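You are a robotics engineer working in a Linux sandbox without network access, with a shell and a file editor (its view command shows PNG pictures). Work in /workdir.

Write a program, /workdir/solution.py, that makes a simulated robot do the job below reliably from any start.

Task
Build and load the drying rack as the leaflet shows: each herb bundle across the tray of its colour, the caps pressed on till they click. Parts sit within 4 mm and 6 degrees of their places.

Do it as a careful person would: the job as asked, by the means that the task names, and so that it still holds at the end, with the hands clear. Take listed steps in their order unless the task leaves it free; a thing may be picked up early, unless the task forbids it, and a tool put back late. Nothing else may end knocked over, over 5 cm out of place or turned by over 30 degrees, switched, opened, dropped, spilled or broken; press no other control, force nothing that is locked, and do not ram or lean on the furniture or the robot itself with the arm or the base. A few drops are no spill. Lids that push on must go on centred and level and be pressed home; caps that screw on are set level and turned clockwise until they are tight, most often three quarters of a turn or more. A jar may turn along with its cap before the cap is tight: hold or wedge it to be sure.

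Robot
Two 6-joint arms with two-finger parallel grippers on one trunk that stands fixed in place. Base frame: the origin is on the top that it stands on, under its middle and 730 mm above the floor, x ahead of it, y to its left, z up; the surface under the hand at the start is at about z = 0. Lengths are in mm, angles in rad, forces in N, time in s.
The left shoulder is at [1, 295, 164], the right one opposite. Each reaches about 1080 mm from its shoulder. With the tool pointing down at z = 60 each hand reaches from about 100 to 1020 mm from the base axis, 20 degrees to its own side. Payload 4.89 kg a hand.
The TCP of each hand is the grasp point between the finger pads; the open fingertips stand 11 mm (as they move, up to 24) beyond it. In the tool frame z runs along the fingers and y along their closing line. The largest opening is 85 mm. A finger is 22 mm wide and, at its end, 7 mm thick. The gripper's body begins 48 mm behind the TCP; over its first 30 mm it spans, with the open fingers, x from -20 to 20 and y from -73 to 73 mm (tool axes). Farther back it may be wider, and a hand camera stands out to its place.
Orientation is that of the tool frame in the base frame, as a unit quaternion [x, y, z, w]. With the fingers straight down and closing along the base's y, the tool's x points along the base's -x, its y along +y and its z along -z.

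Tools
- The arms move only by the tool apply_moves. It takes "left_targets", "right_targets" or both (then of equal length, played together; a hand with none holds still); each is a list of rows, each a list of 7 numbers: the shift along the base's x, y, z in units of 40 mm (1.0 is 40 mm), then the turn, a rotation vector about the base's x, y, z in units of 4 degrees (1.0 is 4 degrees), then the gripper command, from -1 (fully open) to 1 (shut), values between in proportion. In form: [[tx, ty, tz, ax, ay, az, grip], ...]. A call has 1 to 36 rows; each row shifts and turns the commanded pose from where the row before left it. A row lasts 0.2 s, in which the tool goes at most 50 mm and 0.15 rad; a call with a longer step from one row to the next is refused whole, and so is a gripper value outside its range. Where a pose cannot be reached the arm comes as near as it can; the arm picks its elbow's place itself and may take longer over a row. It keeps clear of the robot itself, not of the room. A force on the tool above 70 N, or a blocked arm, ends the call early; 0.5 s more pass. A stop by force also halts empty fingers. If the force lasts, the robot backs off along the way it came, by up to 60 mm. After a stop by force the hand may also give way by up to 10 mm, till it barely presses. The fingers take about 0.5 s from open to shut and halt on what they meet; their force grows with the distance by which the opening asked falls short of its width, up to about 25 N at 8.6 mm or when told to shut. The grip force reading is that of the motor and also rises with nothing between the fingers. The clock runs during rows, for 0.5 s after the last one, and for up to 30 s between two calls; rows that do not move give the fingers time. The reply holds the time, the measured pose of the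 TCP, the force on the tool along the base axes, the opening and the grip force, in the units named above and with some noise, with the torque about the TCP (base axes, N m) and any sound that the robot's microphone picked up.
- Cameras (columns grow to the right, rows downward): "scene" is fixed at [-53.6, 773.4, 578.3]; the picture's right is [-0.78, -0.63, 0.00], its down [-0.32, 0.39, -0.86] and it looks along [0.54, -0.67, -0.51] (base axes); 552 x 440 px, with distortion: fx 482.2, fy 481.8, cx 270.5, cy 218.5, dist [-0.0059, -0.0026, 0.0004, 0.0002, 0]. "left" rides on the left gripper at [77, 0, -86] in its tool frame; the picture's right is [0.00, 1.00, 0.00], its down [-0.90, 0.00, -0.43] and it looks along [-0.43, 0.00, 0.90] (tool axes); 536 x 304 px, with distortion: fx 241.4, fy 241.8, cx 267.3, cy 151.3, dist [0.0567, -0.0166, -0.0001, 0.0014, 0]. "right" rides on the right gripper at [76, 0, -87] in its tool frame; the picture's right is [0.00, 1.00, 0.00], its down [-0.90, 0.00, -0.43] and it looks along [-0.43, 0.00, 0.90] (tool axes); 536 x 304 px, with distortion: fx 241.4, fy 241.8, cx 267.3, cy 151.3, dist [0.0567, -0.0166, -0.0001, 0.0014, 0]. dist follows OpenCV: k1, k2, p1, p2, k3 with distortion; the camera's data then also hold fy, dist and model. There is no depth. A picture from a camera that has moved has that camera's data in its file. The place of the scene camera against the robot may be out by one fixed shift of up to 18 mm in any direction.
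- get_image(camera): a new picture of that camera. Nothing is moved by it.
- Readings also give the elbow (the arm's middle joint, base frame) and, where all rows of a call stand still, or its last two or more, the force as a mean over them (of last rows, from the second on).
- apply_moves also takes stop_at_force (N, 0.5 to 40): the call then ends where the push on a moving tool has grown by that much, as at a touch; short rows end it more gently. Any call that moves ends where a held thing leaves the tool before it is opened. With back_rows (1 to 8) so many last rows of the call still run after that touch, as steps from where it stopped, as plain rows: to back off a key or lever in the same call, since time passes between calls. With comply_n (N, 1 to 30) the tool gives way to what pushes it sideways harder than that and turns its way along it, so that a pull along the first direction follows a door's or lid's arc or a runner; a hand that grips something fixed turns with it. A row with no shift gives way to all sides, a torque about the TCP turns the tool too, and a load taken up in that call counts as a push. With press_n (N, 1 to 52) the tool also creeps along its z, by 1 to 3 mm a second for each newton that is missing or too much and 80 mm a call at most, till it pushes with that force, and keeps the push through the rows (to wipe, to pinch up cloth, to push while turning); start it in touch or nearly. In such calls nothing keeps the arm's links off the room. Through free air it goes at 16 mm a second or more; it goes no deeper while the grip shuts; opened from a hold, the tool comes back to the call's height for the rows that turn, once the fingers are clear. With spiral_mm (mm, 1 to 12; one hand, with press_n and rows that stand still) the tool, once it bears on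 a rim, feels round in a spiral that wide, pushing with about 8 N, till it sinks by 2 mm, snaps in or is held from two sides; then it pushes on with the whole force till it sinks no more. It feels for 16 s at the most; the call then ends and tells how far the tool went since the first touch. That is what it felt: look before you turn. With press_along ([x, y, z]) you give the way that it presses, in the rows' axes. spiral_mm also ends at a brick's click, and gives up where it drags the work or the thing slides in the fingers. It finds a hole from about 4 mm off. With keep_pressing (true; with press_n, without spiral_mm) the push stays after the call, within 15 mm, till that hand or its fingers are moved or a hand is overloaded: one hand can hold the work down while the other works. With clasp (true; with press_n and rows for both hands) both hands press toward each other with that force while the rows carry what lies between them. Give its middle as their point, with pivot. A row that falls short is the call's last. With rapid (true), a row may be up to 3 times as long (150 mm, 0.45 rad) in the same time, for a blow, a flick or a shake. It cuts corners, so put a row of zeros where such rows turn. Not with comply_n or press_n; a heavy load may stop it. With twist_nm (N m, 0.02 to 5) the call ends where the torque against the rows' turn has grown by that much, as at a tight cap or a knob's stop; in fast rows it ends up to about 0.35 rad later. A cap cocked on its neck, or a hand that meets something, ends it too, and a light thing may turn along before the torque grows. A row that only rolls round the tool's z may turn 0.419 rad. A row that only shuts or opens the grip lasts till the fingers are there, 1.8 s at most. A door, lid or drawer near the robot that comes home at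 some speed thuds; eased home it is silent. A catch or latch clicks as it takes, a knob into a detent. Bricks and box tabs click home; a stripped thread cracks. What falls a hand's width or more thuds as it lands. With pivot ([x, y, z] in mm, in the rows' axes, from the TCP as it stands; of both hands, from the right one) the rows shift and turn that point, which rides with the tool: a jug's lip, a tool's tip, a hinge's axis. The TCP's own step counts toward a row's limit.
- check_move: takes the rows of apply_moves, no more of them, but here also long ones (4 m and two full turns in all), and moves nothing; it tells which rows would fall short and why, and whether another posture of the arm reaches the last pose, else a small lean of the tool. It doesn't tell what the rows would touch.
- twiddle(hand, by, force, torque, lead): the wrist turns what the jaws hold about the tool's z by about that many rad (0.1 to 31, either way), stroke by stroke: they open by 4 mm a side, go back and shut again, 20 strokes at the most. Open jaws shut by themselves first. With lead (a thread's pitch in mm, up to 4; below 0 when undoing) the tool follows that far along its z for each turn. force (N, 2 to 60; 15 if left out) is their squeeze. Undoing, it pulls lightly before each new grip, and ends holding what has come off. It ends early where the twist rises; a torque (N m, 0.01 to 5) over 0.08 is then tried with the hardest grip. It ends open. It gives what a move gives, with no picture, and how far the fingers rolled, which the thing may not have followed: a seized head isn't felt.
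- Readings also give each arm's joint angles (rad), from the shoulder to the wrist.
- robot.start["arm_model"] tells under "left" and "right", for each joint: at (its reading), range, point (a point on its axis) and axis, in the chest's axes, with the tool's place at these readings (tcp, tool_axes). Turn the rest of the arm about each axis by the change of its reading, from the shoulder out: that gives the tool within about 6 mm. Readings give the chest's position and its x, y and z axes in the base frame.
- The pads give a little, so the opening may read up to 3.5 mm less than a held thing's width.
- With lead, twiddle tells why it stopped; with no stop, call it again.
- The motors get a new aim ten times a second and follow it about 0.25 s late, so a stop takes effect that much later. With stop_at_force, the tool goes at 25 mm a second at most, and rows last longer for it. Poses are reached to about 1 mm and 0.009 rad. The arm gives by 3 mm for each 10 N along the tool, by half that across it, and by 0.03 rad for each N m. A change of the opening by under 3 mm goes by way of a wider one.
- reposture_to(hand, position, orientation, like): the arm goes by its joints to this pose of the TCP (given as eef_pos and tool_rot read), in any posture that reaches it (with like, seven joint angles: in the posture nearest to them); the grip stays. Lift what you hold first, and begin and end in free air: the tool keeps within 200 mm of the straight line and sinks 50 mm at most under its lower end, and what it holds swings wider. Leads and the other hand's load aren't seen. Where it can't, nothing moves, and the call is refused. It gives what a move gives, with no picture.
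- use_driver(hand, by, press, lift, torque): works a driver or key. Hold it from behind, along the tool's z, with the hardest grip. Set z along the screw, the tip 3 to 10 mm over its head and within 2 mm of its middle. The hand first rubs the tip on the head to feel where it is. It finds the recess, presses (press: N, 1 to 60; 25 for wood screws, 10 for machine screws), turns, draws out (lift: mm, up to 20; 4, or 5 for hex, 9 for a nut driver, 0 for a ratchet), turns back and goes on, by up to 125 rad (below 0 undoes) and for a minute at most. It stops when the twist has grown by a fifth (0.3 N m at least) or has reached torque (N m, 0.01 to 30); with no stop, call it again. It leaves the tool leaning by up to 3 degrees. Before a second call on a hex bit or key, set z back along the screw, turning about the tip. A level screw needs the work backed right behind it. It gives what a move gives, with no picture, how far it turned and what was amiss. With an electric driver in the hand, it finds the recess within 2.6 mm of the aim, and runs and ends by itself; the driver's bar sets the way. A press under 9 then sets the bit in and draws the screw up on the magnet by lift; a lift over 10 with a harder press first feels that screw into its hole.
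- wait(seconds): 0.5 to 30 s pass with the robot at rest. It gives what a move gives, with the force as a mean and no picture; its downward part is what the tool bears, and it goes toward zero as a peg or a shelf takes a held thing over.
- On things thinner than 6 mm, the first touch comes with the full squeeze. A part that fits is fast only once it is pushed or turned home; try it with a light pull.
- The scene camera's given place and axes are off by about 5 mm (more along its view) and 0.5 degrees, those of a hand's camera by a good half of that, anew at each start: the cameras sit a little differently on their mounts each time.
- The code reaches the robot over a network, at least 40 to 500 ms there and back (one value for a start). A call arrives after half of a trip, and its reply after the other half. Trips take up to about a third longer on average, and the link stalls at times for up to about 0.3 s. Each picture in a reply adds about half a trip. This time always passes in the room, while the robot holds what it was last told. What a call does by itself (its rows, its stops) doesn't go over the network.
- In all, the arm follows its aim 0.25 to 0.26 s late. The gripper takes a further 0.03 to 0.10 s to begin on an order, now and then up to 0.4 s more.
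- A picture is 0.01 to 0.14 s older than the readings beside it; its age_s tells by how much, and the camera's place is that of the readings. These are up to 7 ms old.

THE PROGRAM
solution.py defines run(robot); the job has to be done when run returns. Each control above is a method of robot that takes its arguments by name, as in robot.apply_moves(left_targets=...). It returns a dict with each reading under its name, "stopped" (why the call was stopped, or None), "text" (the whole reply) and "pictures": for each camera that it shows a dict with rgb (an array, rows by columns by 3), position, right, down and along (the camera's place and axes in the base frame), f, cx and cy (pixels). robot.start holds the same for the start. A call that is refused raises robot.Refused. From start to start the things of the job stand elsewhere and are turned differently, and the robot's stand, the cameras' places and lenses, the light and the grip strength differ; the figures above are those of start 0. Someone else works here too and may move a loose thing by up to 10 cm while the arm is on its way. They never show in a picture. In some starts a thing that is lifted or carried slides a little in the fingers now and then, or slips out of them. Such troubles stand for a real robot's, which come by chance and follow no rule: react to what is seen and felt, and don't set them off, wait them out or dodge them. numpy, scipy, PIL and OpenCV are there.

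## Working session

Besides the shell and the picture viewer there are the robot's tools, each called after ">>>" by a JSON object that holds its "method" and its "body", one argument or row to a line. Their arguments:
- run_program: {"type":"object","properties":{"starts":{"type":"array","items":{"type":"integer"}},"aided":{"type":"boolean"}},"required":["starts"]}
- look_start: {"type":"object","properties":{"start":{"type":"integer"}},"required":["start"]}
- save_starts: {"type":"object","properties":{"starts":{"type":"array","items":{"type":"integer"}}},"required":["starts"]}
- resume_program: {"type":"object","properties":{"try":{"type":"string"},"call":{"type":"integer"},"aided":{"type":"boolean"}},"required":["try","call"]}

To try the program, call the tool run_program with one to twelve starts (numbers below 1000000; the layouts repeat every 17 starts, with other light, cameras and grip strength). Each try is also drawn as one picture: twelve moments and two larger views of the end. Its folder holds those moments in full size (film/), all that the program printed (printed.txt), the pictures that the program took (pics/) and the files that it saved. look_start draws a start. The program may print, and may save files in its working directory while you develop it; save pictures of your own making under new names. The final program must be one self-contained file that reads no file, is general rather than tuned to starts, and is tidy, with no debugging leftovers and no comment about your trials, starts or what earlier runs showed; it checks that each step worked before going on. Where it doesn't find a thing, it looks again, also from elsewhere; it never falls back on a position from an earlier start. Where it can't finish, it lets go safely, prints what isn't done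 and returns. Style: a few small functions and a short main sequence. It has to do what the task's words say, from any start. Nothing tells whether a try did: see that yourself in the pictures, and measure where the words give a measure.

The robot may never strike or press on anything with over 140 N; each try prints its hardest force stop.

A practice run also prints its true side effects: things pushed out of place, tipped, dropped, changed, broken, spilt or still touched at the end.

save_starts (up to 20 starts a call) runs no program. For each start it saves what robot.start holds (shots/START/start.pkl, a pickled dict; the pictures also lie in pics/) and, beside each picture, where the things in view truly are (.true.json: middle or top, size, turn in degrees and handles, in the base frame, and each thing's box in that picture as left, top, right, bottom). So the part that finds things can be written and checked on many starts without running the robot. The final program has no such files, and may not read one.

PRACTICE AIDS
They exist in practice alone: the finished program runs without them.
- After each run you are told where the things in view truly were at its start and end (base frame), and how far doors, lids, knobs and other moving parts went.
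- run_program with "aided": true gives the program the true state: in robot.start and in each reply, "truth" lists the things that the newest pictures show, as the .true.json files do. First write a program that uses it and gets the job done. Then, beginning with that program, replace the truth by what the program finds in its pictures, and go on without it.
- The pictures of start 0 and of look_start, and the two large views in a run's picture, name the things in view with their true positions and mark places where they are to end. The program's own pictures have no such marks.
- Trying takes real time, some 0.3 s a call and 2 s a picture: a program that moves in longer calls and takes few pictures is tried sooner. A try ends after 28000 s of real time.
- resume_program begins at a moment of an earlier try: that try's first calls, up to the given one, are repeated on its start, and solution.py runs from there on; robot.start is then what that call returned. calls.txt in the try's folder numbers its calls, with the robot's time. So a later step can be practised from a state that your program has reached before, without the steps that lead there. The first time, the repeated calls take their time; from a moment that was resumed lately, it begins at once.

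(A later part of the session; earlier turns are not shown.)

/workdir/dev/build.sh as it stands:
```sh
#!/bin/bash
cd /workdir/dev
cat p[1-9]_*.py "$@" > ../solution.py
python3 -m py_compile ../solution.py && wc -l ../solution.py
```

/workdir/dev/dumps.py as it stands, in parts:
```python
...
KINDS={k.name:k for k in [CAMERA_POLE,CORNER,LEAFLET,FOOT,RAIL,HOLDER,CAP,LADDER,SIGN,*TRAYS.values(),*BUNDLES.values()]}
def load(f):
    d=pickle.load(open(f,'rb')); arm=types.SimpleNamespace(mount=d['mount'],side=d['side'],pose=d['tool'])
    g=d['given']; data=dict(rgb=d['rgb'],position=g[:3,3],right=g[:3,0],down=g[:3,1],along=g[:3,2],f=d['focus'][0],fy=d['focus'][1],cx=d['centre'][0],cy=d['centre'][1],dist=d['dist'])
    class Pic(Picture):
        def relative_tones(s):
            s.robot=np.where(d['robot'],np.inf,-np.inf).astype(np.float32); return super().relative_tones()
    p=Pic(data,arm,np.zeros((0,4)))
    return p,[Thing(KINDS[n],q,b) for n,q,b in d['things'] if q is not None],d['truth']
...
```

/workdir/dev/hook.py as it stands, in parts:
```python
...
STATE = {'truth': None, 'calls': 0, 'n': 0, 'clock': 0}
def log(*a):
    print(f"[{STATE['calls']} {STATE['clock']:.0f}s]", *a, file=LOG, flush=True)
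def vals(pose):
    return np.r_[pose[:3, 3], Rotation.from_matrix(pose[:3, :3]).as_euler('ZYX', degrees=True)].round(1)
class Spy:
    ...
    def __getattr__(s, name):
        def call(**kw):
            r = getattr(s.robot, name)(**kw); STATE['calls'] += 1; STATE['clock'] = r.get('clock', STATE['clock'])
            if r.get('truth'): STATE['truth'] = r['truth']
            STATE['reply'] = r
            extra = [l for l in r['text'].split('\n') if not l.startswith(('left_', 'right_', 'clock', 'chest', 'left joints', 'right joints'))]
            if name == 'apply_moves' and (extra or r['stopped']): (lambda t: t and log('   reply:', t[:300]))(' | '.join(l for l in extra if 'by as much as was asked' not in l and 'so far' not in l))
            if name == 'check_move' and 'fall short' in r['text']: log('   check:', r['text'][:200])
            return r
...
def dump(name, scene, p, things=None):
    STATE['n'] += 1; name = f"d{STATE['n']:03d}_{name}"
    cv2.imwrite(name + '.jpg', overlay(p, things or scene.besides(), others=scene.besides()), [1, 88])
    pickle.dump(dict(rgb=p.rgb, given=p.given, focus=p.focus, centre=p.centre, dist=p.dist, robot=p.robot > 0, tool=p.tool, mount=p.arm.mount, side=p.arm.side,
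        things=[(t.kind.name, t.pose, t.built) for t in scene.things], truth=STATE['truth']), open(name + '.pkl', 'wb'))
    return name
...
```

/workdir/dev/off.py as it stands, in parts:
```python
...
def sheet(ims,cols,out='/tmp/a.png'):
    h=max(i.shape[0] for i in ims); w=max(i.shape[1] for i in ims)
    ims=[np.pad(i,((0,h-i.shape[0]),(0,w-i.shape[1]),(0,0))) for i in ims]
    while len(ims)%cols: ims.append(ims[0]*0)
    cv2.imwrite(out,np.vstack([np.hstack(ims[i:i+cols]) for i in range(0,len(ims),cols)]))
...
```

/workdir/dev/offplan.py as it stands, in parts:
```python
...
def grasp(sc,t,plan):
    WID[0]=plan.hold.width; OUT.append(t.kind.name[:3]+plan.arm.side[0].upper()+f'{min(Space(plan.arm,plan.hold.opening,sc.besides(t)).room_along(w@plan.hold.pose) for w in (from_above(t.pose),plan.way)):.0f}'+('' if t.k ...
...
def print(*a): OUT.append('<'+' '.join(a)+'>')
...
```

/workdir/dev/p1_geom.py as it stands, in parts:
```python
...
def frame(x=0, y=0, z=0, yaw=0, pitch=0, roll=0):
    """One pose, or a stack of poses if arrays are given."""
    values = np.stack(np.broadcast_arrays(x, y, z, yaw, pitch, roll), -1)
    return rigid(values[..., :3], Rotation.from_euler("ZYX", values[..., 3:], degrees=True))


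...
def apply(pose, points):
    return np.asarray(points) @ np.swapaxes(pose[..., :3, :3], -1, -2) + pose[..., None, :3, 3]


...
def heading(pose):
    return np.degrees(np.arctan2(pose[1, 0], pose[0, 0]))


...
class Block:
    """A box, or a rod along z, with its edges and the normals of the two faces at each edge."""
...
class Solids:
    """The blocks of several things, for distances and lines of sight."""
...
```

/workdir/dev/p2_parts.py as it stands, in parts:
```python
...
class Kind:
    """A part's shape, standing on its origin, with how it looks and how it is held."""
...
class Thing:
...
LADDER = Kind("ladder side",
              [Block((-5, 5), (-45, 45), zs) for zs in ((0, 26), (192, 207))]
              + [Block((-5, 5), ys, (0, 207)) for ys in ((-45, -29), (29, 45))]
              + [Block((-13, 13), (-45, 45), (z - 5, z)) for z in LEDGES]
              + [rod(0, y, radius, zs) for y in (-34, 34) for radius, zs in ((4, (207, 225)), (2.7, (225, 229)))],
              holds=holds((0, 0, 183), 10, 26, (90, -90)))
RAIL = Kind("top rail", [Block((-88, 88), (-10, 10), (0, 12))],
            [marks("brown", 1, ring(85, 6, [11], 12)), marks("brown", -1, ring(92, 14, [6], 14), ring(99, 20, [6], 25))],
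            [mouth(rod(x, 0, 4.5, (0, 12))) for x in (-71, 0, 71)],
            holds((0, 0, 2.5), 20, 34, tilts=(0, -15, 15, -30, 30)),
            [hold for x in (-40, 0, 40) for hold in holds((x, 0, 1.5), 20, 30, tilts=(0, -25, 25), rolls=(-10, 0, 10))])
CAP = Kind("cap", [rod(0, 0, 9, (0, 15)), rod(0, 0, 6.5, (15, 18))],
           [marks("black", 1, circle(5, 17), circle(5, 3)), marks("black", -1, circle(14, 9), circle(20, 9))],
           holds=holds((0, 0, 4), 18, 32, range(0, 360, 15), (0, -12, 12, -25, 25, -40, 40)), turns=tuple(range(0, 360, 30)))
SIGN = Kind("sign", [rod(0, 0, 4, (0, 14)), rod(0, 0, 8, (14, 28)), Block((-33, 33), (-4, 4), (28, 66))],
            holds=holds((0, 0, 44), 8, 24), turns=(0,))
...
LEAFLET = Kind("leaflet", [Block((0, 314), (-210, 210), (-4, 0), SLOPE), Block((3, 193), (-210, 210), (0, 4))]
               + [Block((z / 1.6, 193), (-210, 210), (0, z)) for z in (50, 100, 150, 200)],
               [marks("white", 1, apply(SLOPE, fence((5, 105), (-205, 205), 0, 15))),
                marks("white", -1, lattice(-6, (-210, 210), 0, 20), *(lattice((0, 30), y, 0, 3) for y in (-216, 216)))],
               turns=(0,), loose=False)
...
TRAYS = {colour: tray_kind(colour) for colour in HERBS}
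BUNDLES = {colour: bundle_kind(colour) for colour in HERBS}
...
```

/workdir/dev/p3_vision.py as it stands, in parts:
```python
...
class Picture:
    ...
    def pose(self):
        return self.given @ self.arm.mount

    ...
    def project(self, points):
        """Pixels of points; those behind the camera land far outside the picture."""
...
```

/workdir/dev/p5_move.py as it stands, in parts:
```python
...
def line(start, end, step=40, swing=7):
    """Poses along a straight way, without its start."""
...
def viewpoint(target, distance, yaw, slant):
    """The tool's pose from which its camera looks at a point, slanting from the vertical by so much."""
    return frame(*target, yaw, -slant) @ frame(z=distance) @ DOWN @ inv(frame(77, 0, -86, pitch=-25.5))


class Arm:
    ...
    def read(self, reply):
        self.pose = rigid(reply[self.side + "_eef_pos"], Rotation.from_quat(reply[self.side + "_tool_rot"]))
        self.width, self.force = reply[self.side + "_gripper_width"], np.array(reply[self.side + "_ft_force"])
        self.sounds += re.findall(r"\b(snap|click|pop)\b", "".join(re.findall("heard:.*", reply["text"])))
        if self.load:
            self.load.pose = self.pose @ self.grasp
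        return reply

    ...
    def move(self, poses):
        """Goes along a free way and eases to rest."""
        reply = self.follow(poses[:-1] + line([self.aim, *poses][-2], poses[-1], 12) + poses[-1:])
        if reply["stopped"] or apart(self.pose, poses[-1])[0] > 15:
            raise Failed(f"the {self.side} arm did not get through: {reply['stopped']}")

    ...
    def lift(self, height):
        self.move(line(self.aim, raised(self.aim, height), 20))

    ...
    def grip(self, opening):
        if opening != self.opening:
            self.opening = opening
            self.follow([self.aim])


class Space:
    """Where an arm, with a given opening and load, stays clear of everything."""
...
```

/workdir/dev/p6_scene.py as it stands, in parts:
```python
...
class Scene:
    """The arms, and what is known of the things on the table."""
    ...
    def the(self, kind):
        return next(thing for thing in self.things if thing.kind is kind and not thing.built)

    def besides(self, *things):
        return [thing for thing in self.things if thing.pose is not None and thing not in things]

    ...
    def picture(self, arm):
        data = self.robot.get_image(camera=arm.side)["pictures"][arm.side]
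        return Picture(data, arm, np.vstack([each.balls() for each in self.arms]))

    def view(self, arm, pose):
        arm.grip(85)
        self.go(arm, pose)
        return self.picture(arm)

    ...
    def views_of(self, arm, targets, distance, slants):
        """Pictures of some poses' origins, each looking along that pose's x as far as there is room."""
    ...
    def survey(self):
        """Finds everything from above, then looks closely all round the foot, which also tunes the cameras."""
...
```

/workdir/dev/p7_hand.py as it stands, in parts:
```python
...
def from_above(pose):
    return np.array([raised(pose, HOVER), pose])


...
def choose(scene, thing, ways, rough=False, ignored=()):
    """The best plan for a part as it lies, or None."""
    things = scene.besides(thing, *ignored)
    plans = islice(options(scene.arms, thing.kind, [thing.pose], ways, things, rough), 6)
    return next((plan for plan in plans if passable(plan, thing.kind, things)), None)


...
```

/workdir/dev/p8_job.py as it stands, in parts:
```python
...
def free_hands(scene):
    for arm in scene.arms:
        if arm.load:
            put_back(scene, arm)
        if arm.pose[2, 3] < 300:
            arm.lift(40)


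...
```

View /tmp/a.png

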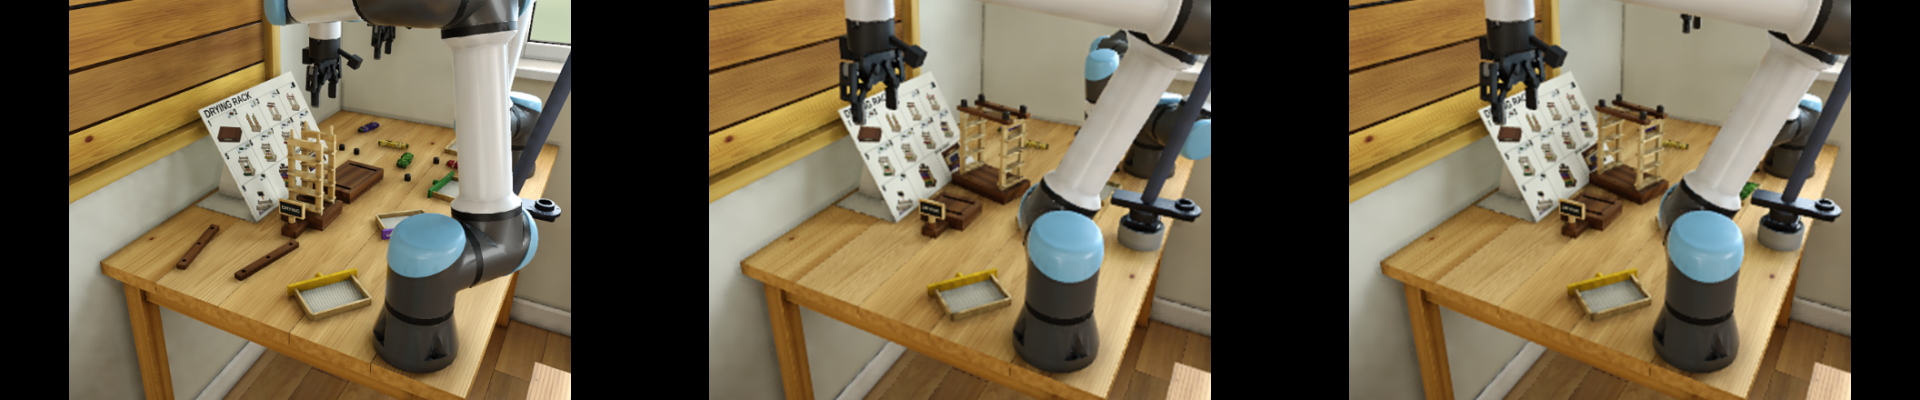

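```bash
cd /workdir/dev; sed -i "s/'left joints', 'right joints'))/'left joints', 'right joints', 'head pan'))/" hook.py; cat > exp5.py <<'E'
def cluster(scene, spot, distance, slant, skip=None):
    best = None
    for arm in scene.arms:
        space = Space(arm, 85, scene.besides())
        for yaw in range(0, 360, 30):
            if skip is not None and abs((yaw - skip + 180) % 360 - 180) < 80: continue
            c = viewpoint(spot, distance, yaw, slant); cam = frame(77, 0, -86, pitch=-25.5)
            poses = [c @ cam @ frame(x, y) @ inv(cam) for x, y in ((0, 0), (50, 0), (0, 60), (-50, 0), (0, -60))]
            r = min(map(space.room, poses))
            if best is None or r > best[0]: best = r, arm, poses, yaw
    r, arm, poses, yaw = best
    if r < 15: return [], yaw
    out = [scene.view(arm, poses[0])]
    for p in poses[1:]:
        arm.move(line(arm.aim, p)); out.append(scene.picture(arm))
    return out, yaw
def trial(scene, thing, tag, extra, hold=None):
    plan = choose(scene, thing, [from_above(thing.pose)], rough=thing.kind in TRAYS.values() and hold == 'wall')
    if not plan: return log('no plan', tag)
    arm = plan.arm; grasp(scene, thing, plan)
    try:
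        arm.lift(70); arm.move(line(arm.aim, extra(arm.aim)))
    except Failed as e: log('natural', e)
    last = arm.aim @ arm.grasp; arm.load = None; arm.grip(60); arm.lift(60); thing.pose = None
    spot = apply(last, [thing.kind.extent.mean(1)])[0] * (1, 1, 0)
    tall = thing.kind is LADDER
    guard = Thing(Kind('guard', [Block((-60, 60), (-60, 60), (0, 265 if tall else 70))], loose=False), frame(*spot)); scene.things.append(guard)
    sets = {}
    sets['top'], yaw = cluster(scene, spot + (0, 0, 40 * tall), 420 if tall else 330, 0)
    if tall: sets['obl'], _ = cluster(scene, spot + (0, 0, 80), 400, 30, yaw)
    name = {'cap': 'dowel cap', 'sign': 'drying sign'}.get(thing.kind.name, thing.kind.name.replace(' tray', ' drying tray'))
    known = [apply(t.pose, [t.kind.extent.mean(1)])[0] for t in scene.besides() if t.kind is thing.kind] + GONE.get(name, [])
    c = [u for u in STATE['truth'] if u['name'] == name and all(norm(k - u['centre']) > 8 for k in known)]
    log('LIES', tag, vals(last), c)
    if c:
        u = min(c, key=lambda u: norm(spot - u['centre'])); GONE.setdefault(name, []).append(np.array(u['centre'])); sets['near'] = []
        for yaw in (0, 90, 180, 270):
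            for a in sorted(scene.arms, key=lambda a: a is not arm):
                got = list(scene.views_of(a, [frame(*u['centre'], yaw)], 260 if tall else 170, (40, 25)))
                sets['near'] += got
                if got: break
    scene.things.remove(guard)
    for key, ps in sets.items():
        for p in ps: dump(f'{tag}_{key}', scene, p)
    pickle.dump((thing.kind.name, last, c and u), open(f'case_{tag}.pk', 'wb'))
    if c:
        h = u['foot_top_z'][1]; r = max(u['size']) / 2 * (.5 if h > 150 else .9)
        scene.things.append(Thing(Kind('guard', [Block((-r, r), (-r, r), (0, h))], loose=False), frame(*u['centre'][:2])))
    scene.things.remove(thing)
GONE = {}
def _run(robot):
    scene = Scene(robot); scene.survey(); arm = scene.arms[0]; k = int(abs(scene.foot.pose[1, 3]) * 10) % 1000; R = np.random.default_rng(k)
    try: dump('back', scene, scene.view(arm, viewpoint((-200, -380, 500), 560, 180, 80)))
    except Failed as e: log('back', e)
    def about(deg, axis):
        return lambda aim: aim @ frame(**{axis: deg})
    tests = [(CAP, 'cap1', about(50, 'pitch')), (CAP, 'cap2', about(-30, 'roll')), (CAP, 'cap3', about(-40, 'pitch')), (RAIL, 'rail1', about(40, 'roll')),
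             (BUNDLES['red'], 'bundle', about(35, 'roll')), (TRAYS['green'], 'tray', about(0, 'roll')),
             (SIGN, 'sign', lambda aim: frame(*R.uniform(-8, 8, 2)) @ aim),
             (LADDER, 'ladder1', lambda aim: frame(0, R.choice((-12, 12))) @ aim @ frame(roll=R.uniform(-3, 3))),
             (LADDER, 'ladder2', lambda aim: frame(0, R.choice((-12, 12))) @ aim @ frame(roll=R.uniform(-3, 3)))]
    for kind, tag, extra in tests:
        try: trial(scene, scene.the(kind), tag, extra)
        except Failed as e:
            log('FAILED', tag, e); free_hands(scene)
E
./build.sh hook.py hook2.py exp5.py
```

```text
1530 ../solution.py
```

>>> {"method": "run_program", "body": {
  "starts": [6,9,11,13],
  "aided": true
}}

```text
start 6: the program ran to its end; ended at 357 s after 220 calls; force stops 0; side effects: none; picture: runs/017_start6/film.png
truly, at the start (base frame, mm): rack foot middle [429.0, -95.0, 16.0], turned 85.0 degrees; ladder side middle [438.0, 137.0, 121.0], turned -90.0 degrees; top rail middle [424.0, 329.0, 6.0], turned -103.0 degrees; ladder side middle [438.0, 73.0, 121.0], turned -90.0 degrees; top rail middle [592.0, 357.0, 6.0], turned 103.0 degrees; green drying tray middle [166.0, -199.0, 12.0], turned 81.0 degrees; mint bundle middle [347.0, -324.0, 9.0], turned 94.0 degrees; yellow drying tray middle [251.0, 374.0, 12.0], turned 52.0 degrees; chamomile bundle middle [425.0, -426.0, 9.0], turned -172.0 degrees; red drying tray middle [204.0, -516.0, 12.0], turned -93.0 degrees; rose bundle middle [181.0, -361.0, 9.0], turned -5.0 degrees; purple drying tray middle [207.0, 49.0, 12.0], turned -139.0 degrees; lavender bundle middle [561.0, -538.0, 9.0], turned 74.0 degrees; drying sign middle [438.0, 203.0, 54.0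], turned 0.0 degrees; dowel cap middle [299.0, -209.0, 9.0], turned -121.0 degrees; dowel cap middle [263.0, -367.0, 9.0], turned -7.0 degrees
truly, at the end (base frame, mm): rack foot middle [429.0, -95.0, 16.0], turned 85.0 degrees; ladder side middle [438.0, 137.0, 121.0], turned -90.0 degrees; top rail middle [451.0, 323.0, 6.0], turned -107.0 degrees; ladder side middle [438.0, 73.0, 121.0], turned -90.0 degrees; top rail middle [592.0, 357.0, 6.0], turned 103.0 degrees; green drying tray middle [166.0, -199.0, 12.0], turned 81.0 degrees; mint bundle middle [347.0, -324.0, 9.0], turned 94.0 degrees; yellow drying tray middle [251.0, 374.0, 12.0], turned 52.0 degrees; chamomile bundle middle [425.0, -426.0, 9.0], turned -172.0 degrees; red drying tray middle [204.0, -516.0, 12.0], turned -93.0 degrees; rose bundle middle [196.0, -364.0, 9.0], turned -8.0 degrees; purple drying tray middle [207.0, 49.0, 12.0], turned -139.0 degrees; lavender bundle middle [561.0, -538.0, 9.0], turned 74.0 degrees; drying sign middle [438.0, 203.0, 54.0], turned 0.0 degrees; dowel cap middle [334.0, -152.0, 9.0], turned -80.0 degrees; dowel cap middle [541.0, -371.0, 9.0], turned -1.0 degrees
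CRASH

start 9: the program ran to its end; ended at 721 s after 394 calls; force stops 0; side effects: none; picture: runs/017_start9/film.png
truly, at the start (base frame, mm): rack foot middle [409.0, -71.0, 16.0], turned -95.0 degrees; ladder side middle [438.0, 137.0, 121.0], turned -90.0 degrees; top rail middle [340.0, 329.0, 6.0], turned -89.0 degrees; ladder side middle [438.0, 73.0, 121.0], turned -90.0 degrees; top rail middle [494.0, 345.0, 6.0], turned 25.0 degrees; green drying tray middle [201.0, -261.0, 12.0], turned 68.0 degrees; mint bundle middle [416.0, -436.0, 9.0], turned -131.0 degrees; yellow drying tray middle [197.0, 194.0, 12.0], turned 10.0 degrees; chamomile bundle middle [479.0, -322.0, 9.0], turned -58.0 degrees; rose bundle middle [370.0, -322.0, 9.0], turned -129.0 degrees; purple drying tray middle [196.0, -56.0, 12.0], turned 57.0 degrees; lavender bundle middle [581.0, -519.0, 9.0], turned 62.0 degrees; drying sign middle [438.0, 203.0, 54.0], turned 0.0 degrees; dowel cap middle [674.0, -371.0, 9.0], turned 176.0 degrees; dowel cap middle [385.0, -243.0, 9.0], turned -82.0 degrees; dowel cap middle [645.0, -253.0, 9.0], turned 118.0 degrees
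truly, at the end (base frame, mm): rack foot middle [409.0, -71.0, 16.0], turned -95.0 degrees; ladder side middle [408.0, 234.0, 60.0], turned -176.0 degrees; top rail middle [394.0, 329.0, 6.0], turned -77.0 degrees; ladder side middle [438.0, -60.0, 45.0], turned -86.0 degrees; top rail middle [494.0, 345.0, 6.0], turned 25.0 degrees; green drying tray middle [197.0, -260.0, 12.0], turned 68.0 degrees; mint bundle middle [416.0, -436.0, 9.0], turned -131.0 degrees; yellow drying tray middle [197.0, 194.0, 12.0], turned 10.0 degrees; chamomile bundle middle [479.0, -322.0, 9.0], turned -58.0 degrees; red drying tray middle [274.0, -512.0, 12.0], turned -113.0 degrees; rose bundle middle [353.0, -307.0, 9.0], turned -127.0 degrees; purple drying tray middle [196.0, -56.0, 12.0], turned 57.0 degrees; lavender bundle middle [581.0, -519.0, 9.0], turned 62.0 degrees; drying sign middle [437.0, 209.0, 55.0], turned 3.0 degrees; dowel cap middle [619.0, -431.0, 9.0], turned -34.0 degrees; dowel cap middle [350.0, -215.0, 9.0], turned 134.0 degrees

start 11: the program ran to its end; ended at 526 s after 286 calls; force stops 0; side effects: none; picture: runs/017_start11/film.png
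truly, at the start (base frame, mm): rack foot middle [374.0, -62.0, 16.0], turned 172.0 degrees; ladder side middle [438.0, 137.0, 121.0], turned -90.0 degrees; top rail middle [300.0, 399.0, 6.0], turned -150.0 degrees; ladder side middle [438.0, 73.0, 121.0], turned -90.0 degrees; top rail middle [501.0, 306.0, 6.0], turned -51.0 degrees; green drying tray middle [224.0, -276.0, 12.0], turned -129.0 degrees; mint bundle middle [478.0, -590.0, 9.0], turned 72.0 degrees; yellow drying tray middle [264.0, 239.0, 12.0], turned 175.0 degrees; chamomile bundle middle [396.0, -294.0, 9.0], turned -170.0 degrees; red drying tray middle [209.0, -549.0, 12.0], turned 70.0 degrees; rose bundle middle [657.0, -415.0, 9.0], turned -152.0 degrees; purple drying tray middle [242.0, 92.0, 12.0], turned -178.0 degrees; lavender bundle middle [420.0, -467.0, 9.0], turned -74.0 degrees; drying sign middle [438.0, 203.0, 54.0], turned 0.0 degrees; dowel cap middle [482.0, -199.0, 9.0], turned 0.0 degrees; dowel cap middle [668.0, -324.0, 9.0], turned 51.0 degrees
truly, at the end (base frame, mm): rack foot middle [374.0, -62.0, 16.0], turned 172.0 degrees; ladder side middle [438.0, 139.0, 121.0], turned -90.0 degrees; top rail middle [326.0, 365.0, 6.0], turned -140.0 degrees; ladder side middle [438.0, 109.0, 143.0], turned -90.0 degrees; top rail middle [501.0, 306.0, 6.0], turned -51.0 degrees; green drying tray middle [224.0, -276.0, 12.0], turned -129.0 degrees; mint bundle middle [478.0, -590.0, 9.0], turned 72.0 degrees; yellow drying tray middle [264.0, 239.0, 12.0], turned 175.0 degrees; chamomile bundle middle [396.0, -294.0, 9.0], turned -170.0 degrees; red drying tray middle [209.0, -549.0, 12.0], turned 70.0 degrees; rose bundle middle [660.0, -423.0, 9.0], turned -157.0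 degrees; purple drying tray middle [242.0, 92.0, 12.0], turned -178.0 degrees; lavender bundle middle [420.0, -467.0, 9.0], turned -74.0 degrees; drying sign middle [438.0, 203.0, 54.0], turned 0.0 degrees; dowel cap middle [499.0, -197.0, 9.0], turned -178.0 degrees; dowel cap middle [525.0, -333.0, 9.0], turned 92.0 degrees

start 13: the program ran to its end; ended at 540 s after 301 calls; force stops 0; side effects: none; picture: runs/017_start13/film.png
truly, at the start (base frame, mm): rack foot middle [418.0, -70.0, 16.0], turned -178.0 degrees; ladder side middle [438.0, 137.0, 121.0], turned -90.0 degrees; top rail middle [581.0, 332.0, 6.0], turned 132.0 degrees; ladder side middle [438.0, 73.0, 121.0], turned -90.0 degrees; top rail middle [463.0, 368.0, 6.0], turned 95.0 degrees; green drying tray middle [202.0, -170.0, 12.0], turned 138.0 degrees; mint bundle middle [688.0, -444.0, 9.0], turned 107.0 degrees; yellow drying tray middle [241.0, 332.0, 12.0], turned 85.0 degrees; chamomile bundle middle [406.0, -394.0, 9.0], turned 20.0 degrees; red drying tray middle [239.0, -508.0, 12.0], turned -127.0 degrees; rose bundle middle [418.0, -306.0, 9.0], turned 19.0 degrees; purple drying tray middle [268.0, 109.0, 12.0], turned -89.0 degrees; lavender bundle middle [495.0, -553.0, 9.0], turned -157.0 degrees; drying sign middle [438.0, 203.0, 54.0], turned 0.0 degrees; dowel cap middle [613.0, -343.0, 9.0], turned 164.0 degrees; dowel cap middle [457.0, -245.0, 9.0], turned -178.0 degrees
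truly, at the end (base frame, mm): rack foot middle [418.0, -70.0, 16.0], turned -178.0 degrees; ladder side middle [438.0, 137.0, 121.0], turned -90.0 degrees; top rail middle [570.0, 322.0, 6.0], turned 132.0 degrees; ladder side middle [438.0, 56.0, 147.0], turned -91.0 degrees; top rail middle [463.0, 368.0, 6.0], turned 95.0 degrees; green drying tray middle [201.0, -173.0, 12.0], turned 138.0 degrees; mint bundle middle [688.0, -444.0, 9.0], turned 107.0 degrees; yellow drying tray middle [241.0, 332.0, 12.0], turned 85.0 degrees; chamomile bundle middle [406.0, -394.0, 9.0], turned 20.0 degrees; red drying tray middle [239.0, -508.0, 12.0], turned -127.0 degrees; rose bundle middle [432.0, -346.0, 9.0], turned 20.0 degrees; purple drying tray middle [268.0, 109.0, 12.0], turned -89.0 degrees; lavender bundle middle [495.0, -553.0, 9.0], turned -157.0 degrees; drying sign middle [438.0, 203.0, 54.0], turned 0.0 degrees; dowel cap middle [596.0, -362.0, 9.0], turned 163.0 degrees; dowel cap middle [508.0, -271.0, 9.0], turned 171.0 degrees
```

```bash
cd /workdir/runs; for k in 6 9 11 13; do echo == $k; grep -h "LIES\|FAILED\|no plan\|natural\|back\|Error\|leant" 017_start$k/log.txt | sed -E "s/'name': '[a-z ]*', //g; s/'size': \[[0-9., ]*\], //g; s/'//g; s/\.0//g" | cut -c1-230; done; cd ..; python3 -c "
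import cv2,glob,numpy as np
f=glob.glob('runs/017_start6/*back.jpg')+glob.glob('runs/017_start11/*back.jpg'); g=[sorted(glob.glob(f'runs/017_start{k}/film/*'))[-1] for k in (9,11,13)]
a=np.hstack([cv2.resize(cv2.imread(x),(720,408)) for x in f]); b=np.hstack([cv2.imread(x)[:,80:560] for x in g]); w=max(a.shape[1],b.shape[1])
cv2.imwrite('/tmp/a.png',np.vstack([np.pad(i,((0,0),(0,w-i.shape[1]),(0,0))) for i in (a,b)]))"
```

```text
== 6
[63 108s] back the right arm has no free way
[88 148s] LIES cap1 [ 564.4 -306.3   80.1 -119.7   47.7  -17.1] []
[119 198s] LIES cap2 [ 495.6 -310.4   73.9  138.3  -28.9    8.5] []
[148 239s] LIES cap3 [ 306.3 -200.2   71.9   50.6  -23.    -0.3] [{centre: [334, -152, 9], yaw: -80, tilt: 88, foot_top_z: [-4, 21]}]
[187 301s] LIES rail1 [437.3 326.1  73.9  76.8  -0.  -31.6] [{centre: [451, 323, 6], yaw: -107, tilt: 0, foot_top_z: [0, 12]}]
[219 356s] FAILED bundle the right arm did not get through: None
[220 356s] Traceback (most recent call last):
Traceback (most recent call last):
== 9
[77 163s]    reply: the right wrist leant on something, up to 99 N | stopped in row 6 (right hand): the arm was blocked (hand on something outside); the commanded pose is now the measured one
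[77 163s] natural the right arm did not get through: stopped in row 6 (right hand): the arm was blocked (hand on something outside); the commanded pose is now the measured one
[92 187s] LIES cap1 [ 651.6 -380.3   72.3  -53.2   -0.   -23.5] [{centre: [619, -431, 9], yaw: -34, tilt: 88, foot_top_z: [-4, 21]}]
[113 227s]    reply: the right wrist leant on something, up to 81 N | stopped in row 6 (right hand): the arm was blocked (hand on something outside); the commanded pose is now the measured one
[113 227s] natural the right arm did not get through: stopped in row 6 (right hand): the arm was blocked (hand on something outside); the commanded pose is now the measured one
[128 250s] LIES cap2 [ 617.3 -249.8   75.5  -96.7    2.2  -21.3] [{centre: [725, -169, 9], yaw: -75, tilt: 88, foot_top_z: [-4, 21]}]
[156 294s] LIES cap3 [ 376.3 -259.1   75.9  160.2   -9.6   39. ] [{centre: [350, -215, 9], yaw: 134, tilt: 180, foot_top_z: [0, 18]}]
[199 367s] LIES rail1 [324.  328.7  76.2 -89.1   0.  -40. ] [{centre: [394, 328, 6], yaw: -77, tilt: 0, foot_top_z: [0, 12]}]
[238 436s] LIES bundle [ 357.8 -313.4   75.1 -128.3    0.   -35. ] [{centre: [353, -307, 9], yaw: -127, tilt: 0, foot_top_z: [0, 18]}]
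[277 502s] LIES tray [ 200.6 -261.5   69.6   67.5    0.     0. ] [{centre: [197, -260, 12], yaw: 68, tilt: 0, foot_top_z: [0, 24]}]
[290 529s] no plan sign
[329 597s] LIES ladder1 [437.9  61.2  76.1  90.2   0.1   0. ] [{centre: [438, -60, 45], yaw: -86, tilt: 90, foot_top_z: [32, 58]}]
[382 699s] LIES ladder2 [438.  132.8  76.4  90.3  -2.3   0. ] [{centre: [408, 234, 60], yaw: -176, tilt: 102, foot_top_z: [-9, 128]}]
== 11
[90 182s] LIES cap1 [ 577.3 -304.8   80.1  -60.7  -47.7  -17.1] []
[102 202s] LIES cap2 [ 681.3 -327.7   74.2   43.4  -15.6  -25.2] [{centre: [525, -333, 9], yaw: 92, tilt: 90, foot_top_z: [-4, 22]}]
[144 271s] LIES cap3 [ 479.5 -180.9   76.5   95.   -40.     0. ] [{centre: [499, -197, 9], yaw: -178, tilt: 90, foot_top_z: [-1, 19]}]
[183 338s] LIES rail1 [ 308.   387.7   73.3 -142.9   -1.6   27.4] [{centre: [326, 365, 6], yaw: -140, tilt: 0, foot_top_z: [0, 12]}]
[223 409s] LIES bundle [ 663.9 -427.1   74.7 -152.    -0.    35. ] [{centre: [660, -423, 9], yaw: -157, tilt: 0, foot_top_z: [0, 18]}]
[232 426s] no plan tray
[232 426s] no plan sign
[270 494s] LIES ladder1 [437.   76.7  76.1  89.8   2.4   0. ] [{centre: [438, 109, 143], yaw: -90, tilt: 15, foot_top_z: [30, 257]}]
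[286 526s] no plan ladder2
== 13
[91 183s] LIES cap1 [ 597.2 -362.1   75.2  -30.5   11.   -47.5] [{centre: [596, -362, 9], yaw: 163, tilt: 0, foot_top_z: [0, 18]}]
[108 216s] FAILED cap2 the fingers did not get the cap
[113 223s] FAILED cap3 the cap is not where it was
[145 270s] LIES rail1 [593.  343.2  76.  132.4   0.  -40. ] [{centre: [570, 322, 6], yaw: 132, tilt: 0, foot_top_z: [0, 12]}]
[188 340s] LIES bundle [ 424.5 -319.7   74.5   20.     0.   -35. ] [{centre: [432, -346, 9], yaw: 20, tilt: 180, foot_top_z: [0, 18]}]
[230 415s] LIES tray [ 202.2 -171.4   70.5  138.1    0.     0. ] [{centre: [201, -173, 12], yaw: 138, tilt: 0, foot_top_z: [0, 24]}]
[246 448s] no plan sign
[285 509s] LIES ladder1 [437.6  55.3  76.5  90.    1.5   0. ] [{centre: [438, 56, 147], yaw: -91, tilt: 0, foot_top_z: [32, 261]}]
[301 539s] no plan ladder2
```

View /tmp/a.png

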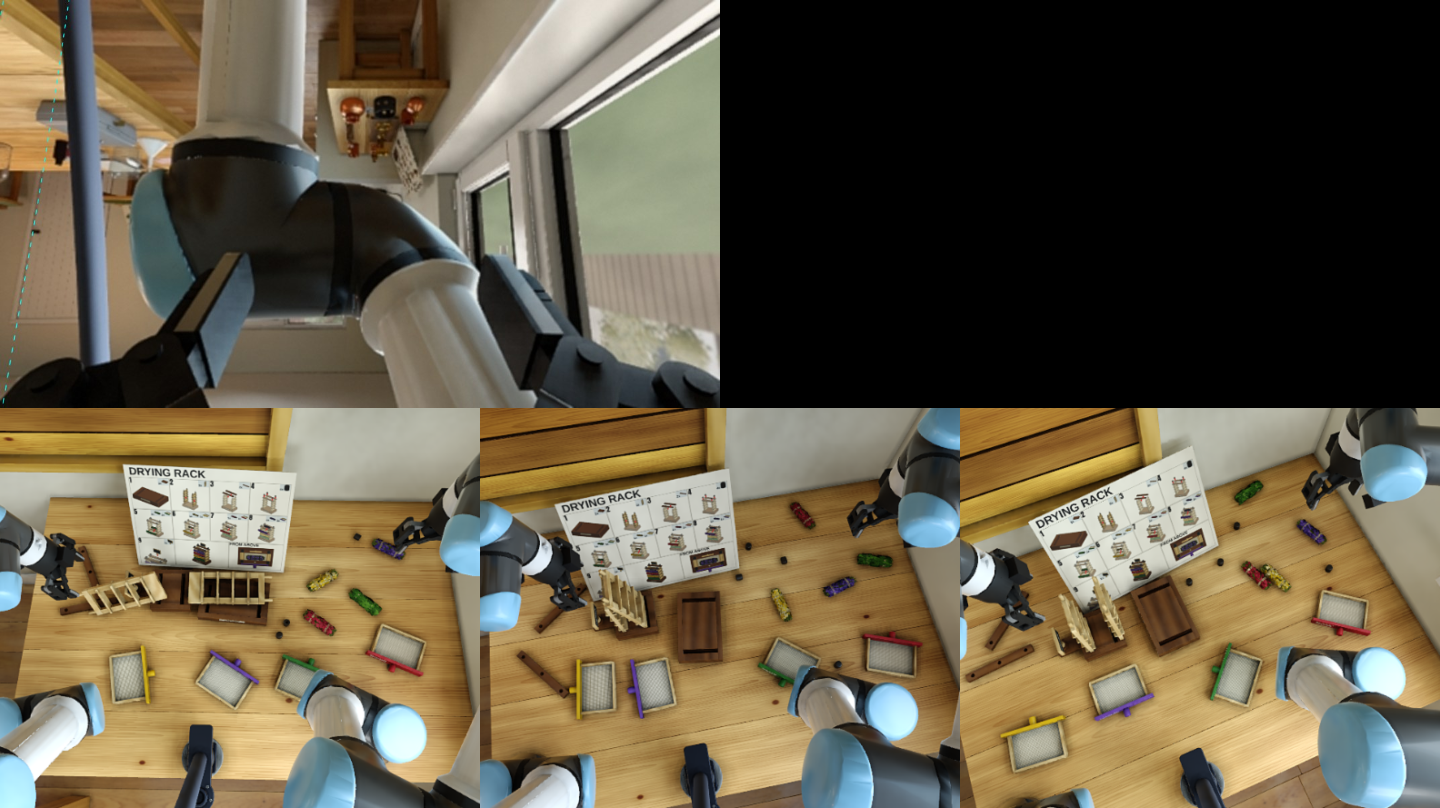

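```bash
cd /workdir/dev; cat > cases.py <<'E'
exec(open('/workdir/dev/dumps.py').read())
KINDS['guard']=Kind('guard',[Block((0,1),(0,1),(0,1))],loose=False)
def case(k,tag,run='017'):
    r=f'/workdir/runs/{run}_start{k}'; S={}
    for key in ('top','obl','near'):
        L=[load(f) for f in sorted(glob.glob(f'{r}/d*_{tag}_{key}.pkl'))]; S[key]=[l[0] for l in L]
        if L: th=[t for t in L[0][1] if t.kind.name!='guard']
    n,last,u=pickle.load(open(f'{r}/case_{tag}.pk','rb'))
    return KINDS[n],last,u,S,th
ALL=[(int(f.split('start')[1].split('/')[0]),f.split('case_')[1][:-3]) for f in sorted(glob.glob('/workdir/runs/017_*/case_*.pk'))]
E
cat > t_cloud.py <<'E'
exec(open('/workdir/dev/cases.py').read())
def cloud(pictures):
    """Points of the surfaces that a bunch of pictures show, found where the pictures' detail agrees."""
    def blur(image, size=1.6):
        return cv2.GaussianBlur(image, (0, 0), size)
    first = pictures[0]
    height, width = first.robot.shape
    cells = np.stack(np.meshgrid(np.arange(3.5, width, 8), np.arange(3.5, height, 8)), -1)
    rays = first.rays(cells.reshape(-1, 2)).reshape(*cells.shape[:2], 3)
    details = [np.where(p.robot[..., None] < 0, blur(p.roots, .6) - blur(p.roots, 2), 0) for p in pictures]
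    best, reach = np.zeros((2, height, width), np.float32)
    for distance in 1 / np.linspace(1 / 720, 1 / 150, 200):
        points = apply(first.pose, rays * distance)
        views = [cv2.remap(d, cv2.resize(np.float32(p.project(points)), (width, height)), None, cv2.INTER_LINEAR) for p, d in zip(pictures, details)]
        total = sum(views); one=np.ones((1,3),np.float32)
        match = blur(cv2.transform(total * total,one)) / len(views) / (blur(cv2.transform(sum(v * v for v in views),one)) + EPS)
        reach[match > best] = distance
        best = np.maximum(best, match)
    points = apply(first.pose, cv2.resize(rays, (width, height)) * reach[..., None])
    return points, best
EPS=.03
if __name__=='__main__':
  ims=[]
  for k,tag,key in ((9,'ladder1','top'),(9,'ladder2','top'),(11,'ladder1','top'),(11,'ladder1','obl'),(13,'ladder1','top'),(11,'cap3','top')):
    kind,last,u,S,th=case(k,tag); P=S[key]
    if not P: print('none',k,tag,key); continue
    t0=time.time(); pts,best=cloud(P); ok=best>.7; d=np.full(ok.shape,0.); d[ok]=np.minimum(Solids(th).distance(pts[ok]),pts[ok][:,2])
    new=d>6; print(k,tag,time.time()-t0,ok.sum(),new.sum())
    h=cv2.applyColorMap(np.uint8((pts[...,2]+20).clip(0,255)),cv2.COLORMAP_JET); a=h*ok[...,None]; b=h*new[...,None]
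    ims+=[P[0].rgb[...,::-1],a,b]
  sheet(ims,3)
E
python3 t_cloud.py
```

```text
9 ladder1 1.4083926677703857 74477 29172
9 ladder2 1.6516382694244385 73710 31435
11 ladder1 1.4202234745025635 67768 25626
11 ladder1 1.3640263080596924 61822 18524
13 ladder1 1.3315303325653076 65588 21941
11 cap3 1.214477777481079 58137 22059
```

View /tmp/a.png

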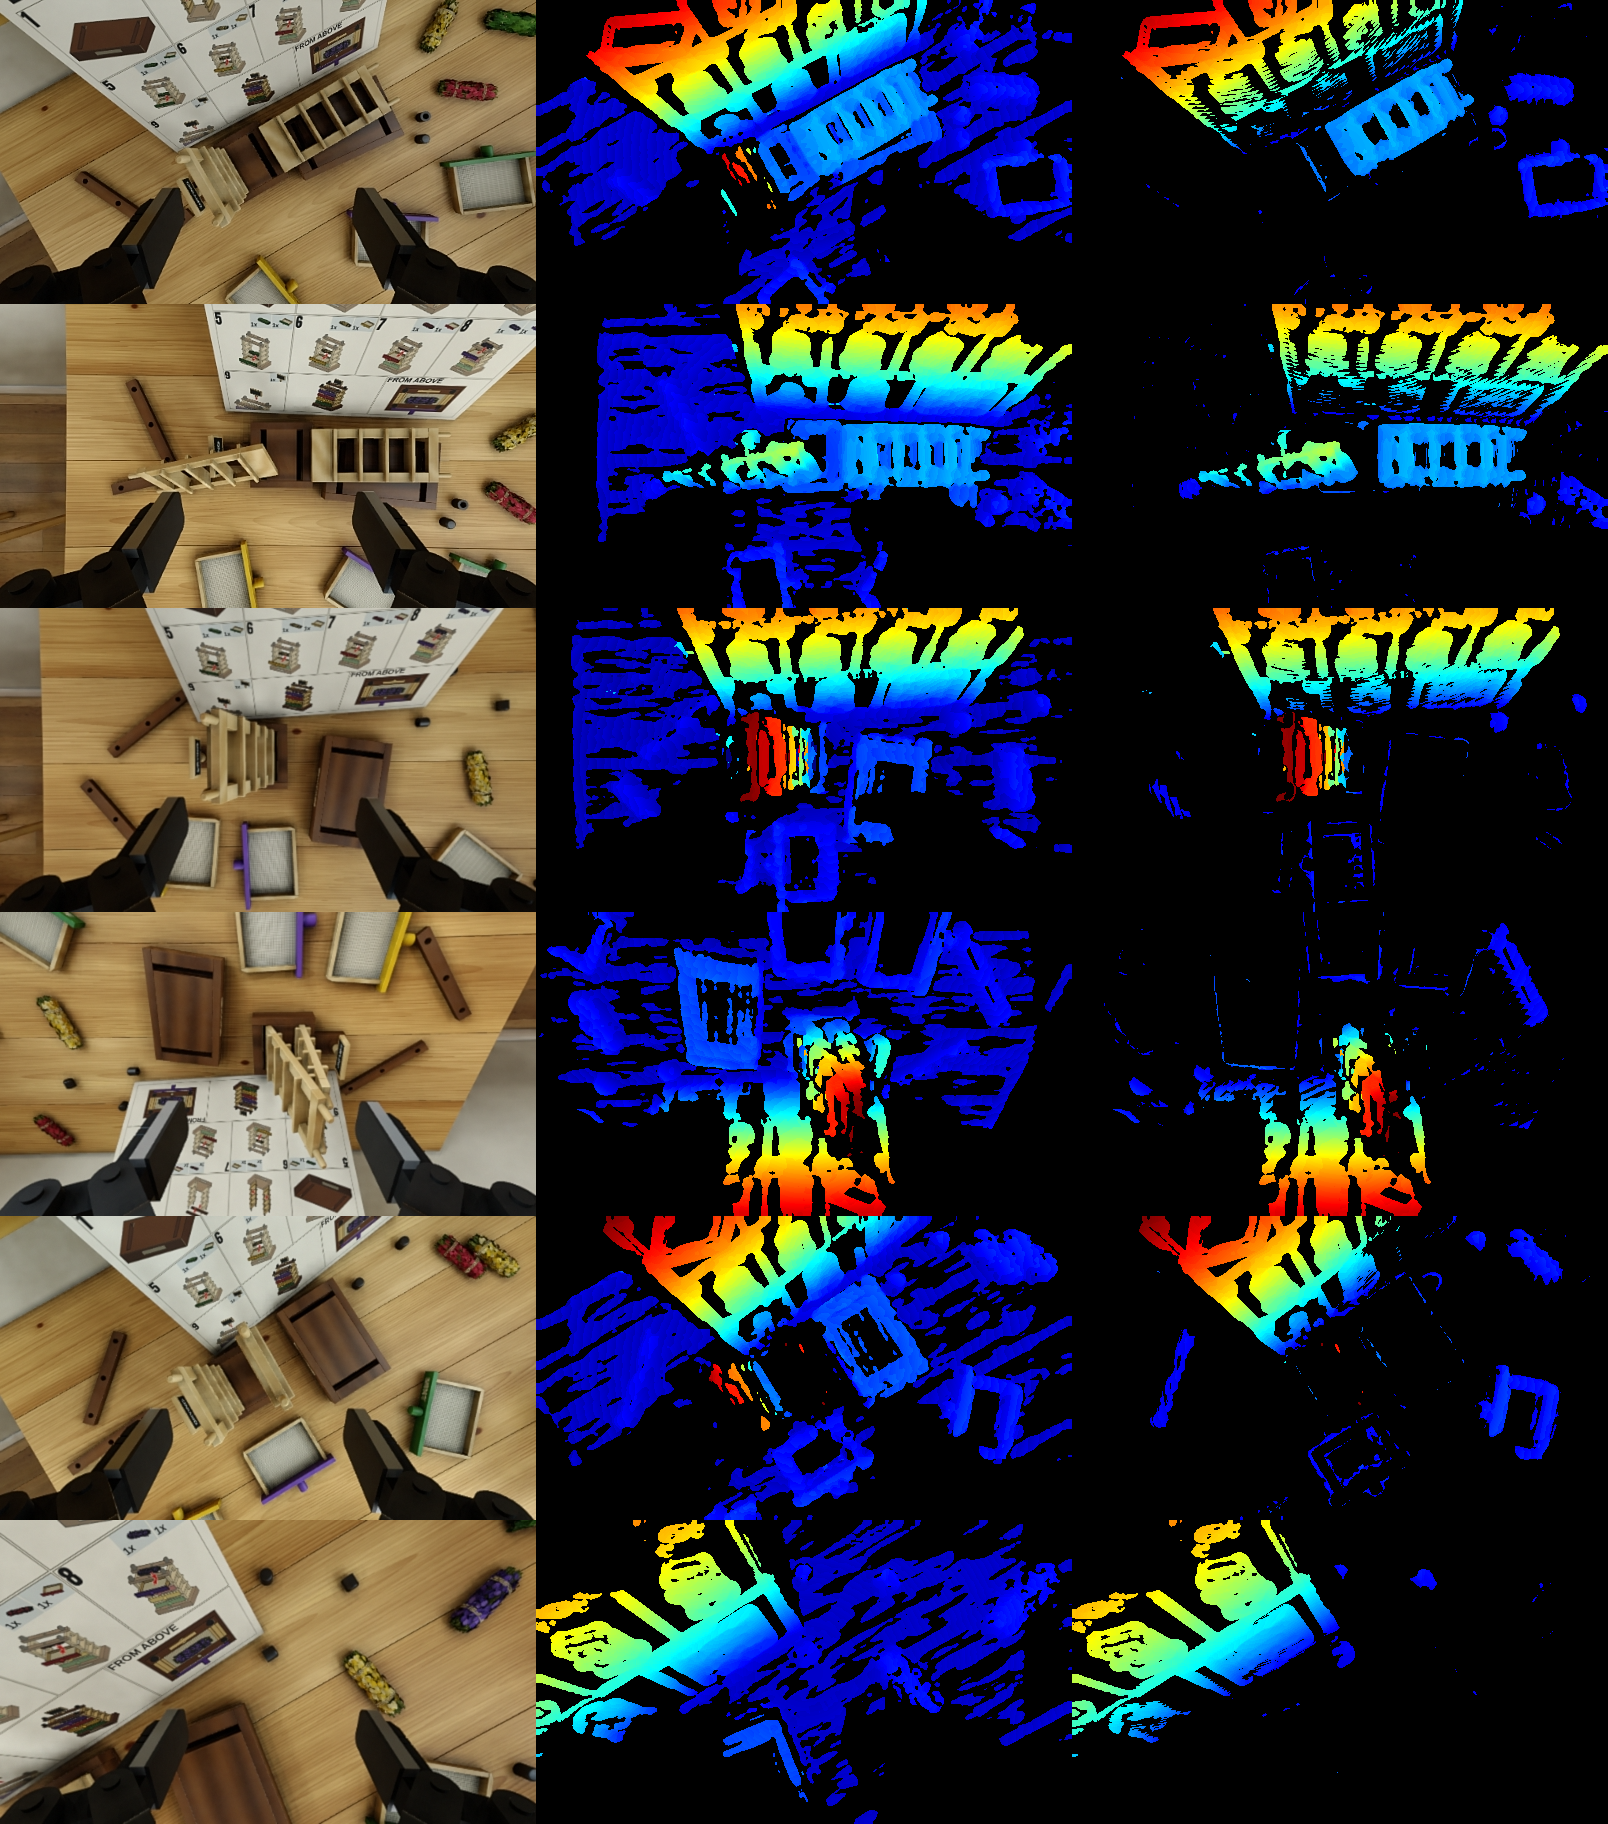

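```bash
cd /workdir/dev; cat > /tmp/t.py <<'E'
__name__='x'; exec(open('/workdir/dev/t_cloud.py').read())
for k,tag,key in ((9,'ladder1','top'),(9,'ladder2','top'),(11,'ladder1','top'),(11,'ladder1','obl'),(13,'ladder1','top'),(11,'cap3','top'),(6,'cap1','top')):
    kind,last,u,S,th=case(k,tag); pts,best=cloud(S[key]); L=next(t for t in th if t.kind is LEAFLET)
    q=apply(inv(L.pose),pts[best>.8]); q=q[(q[:,2]>40)&(abs(q[:,0]-q[:,2]/1.6)<45)&(abs(q[:,1])<230)]
    for _ in range(4):
        A=np.c_[np.ones(len(q)),q[:,1:]]; c=np.linalg.lstsq(A,q[:,0],rcond=None)[0]; r=q[:,0]-A@c; q=q[abs(r)<2.5*r.std()]
    print(k,tag,key,len(q),'x0 %.1f yaw %.2f slope %.1f'%(c[0],np.degrees(c[1]),np.degrees(np.arctan2(1,c[2]))),'rms %.1f'%r.std(),'zmax %.0f'%np.percentile(q[:,2],99.8),np.percentile(q[:,1],(.2,99.8)), L.pose[:2,3], heading(L.pose))
E
python3 /tmp/t.py
```

```text
9 ladder1 top 12080 x0 -3.4 yaw 0.16 slope 59.9 rms 1.9 zmax 199 [-178.9  215.7] [512.9  -1.6] -2.3795527898019575
9 ladder2 top 10859 x0 -3.9 yaw 0.33 slope 60.1 rms 2.0 zmax 135 [-215.6  216.5] [512.9  -1.6] -2.3795527898019575
11 ladder1 top 8662 x0 -7.0 yaw 0.73 slope 59.9 rms 1.9 zmax 134 [-175.5  226.9] [522.5 -33.1] 3.860795905432559
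11 ladder1 obl 4636 x0 -7.4 yaw 0.46 slope 60.0 rms 2.1 zmax 184 [-44.5 211.4] [522.5 -33.1] 3.860795905432559
13 ladder1 top 5972 x0 -4.2 yaw -7.19 slope 59.5 rms 1.8 zmax 187 [-30.5 229.8] [535.1 -95.2] 0.24932466871323303
11 cap3 top 10036 x0 -7.3 yaw 0.72 slope 60.0 rms 1.4 zmax 141 [-170.8   63.1] [522.5 -33.1] 3.860795905432559
6 cap1 top 452 x0 -15.4 yaw -4.57 slope 61.3 rms 2.6 zmax 87 [-212.3 -165.5] [538.7  -7.6] -1.020981598044518
```

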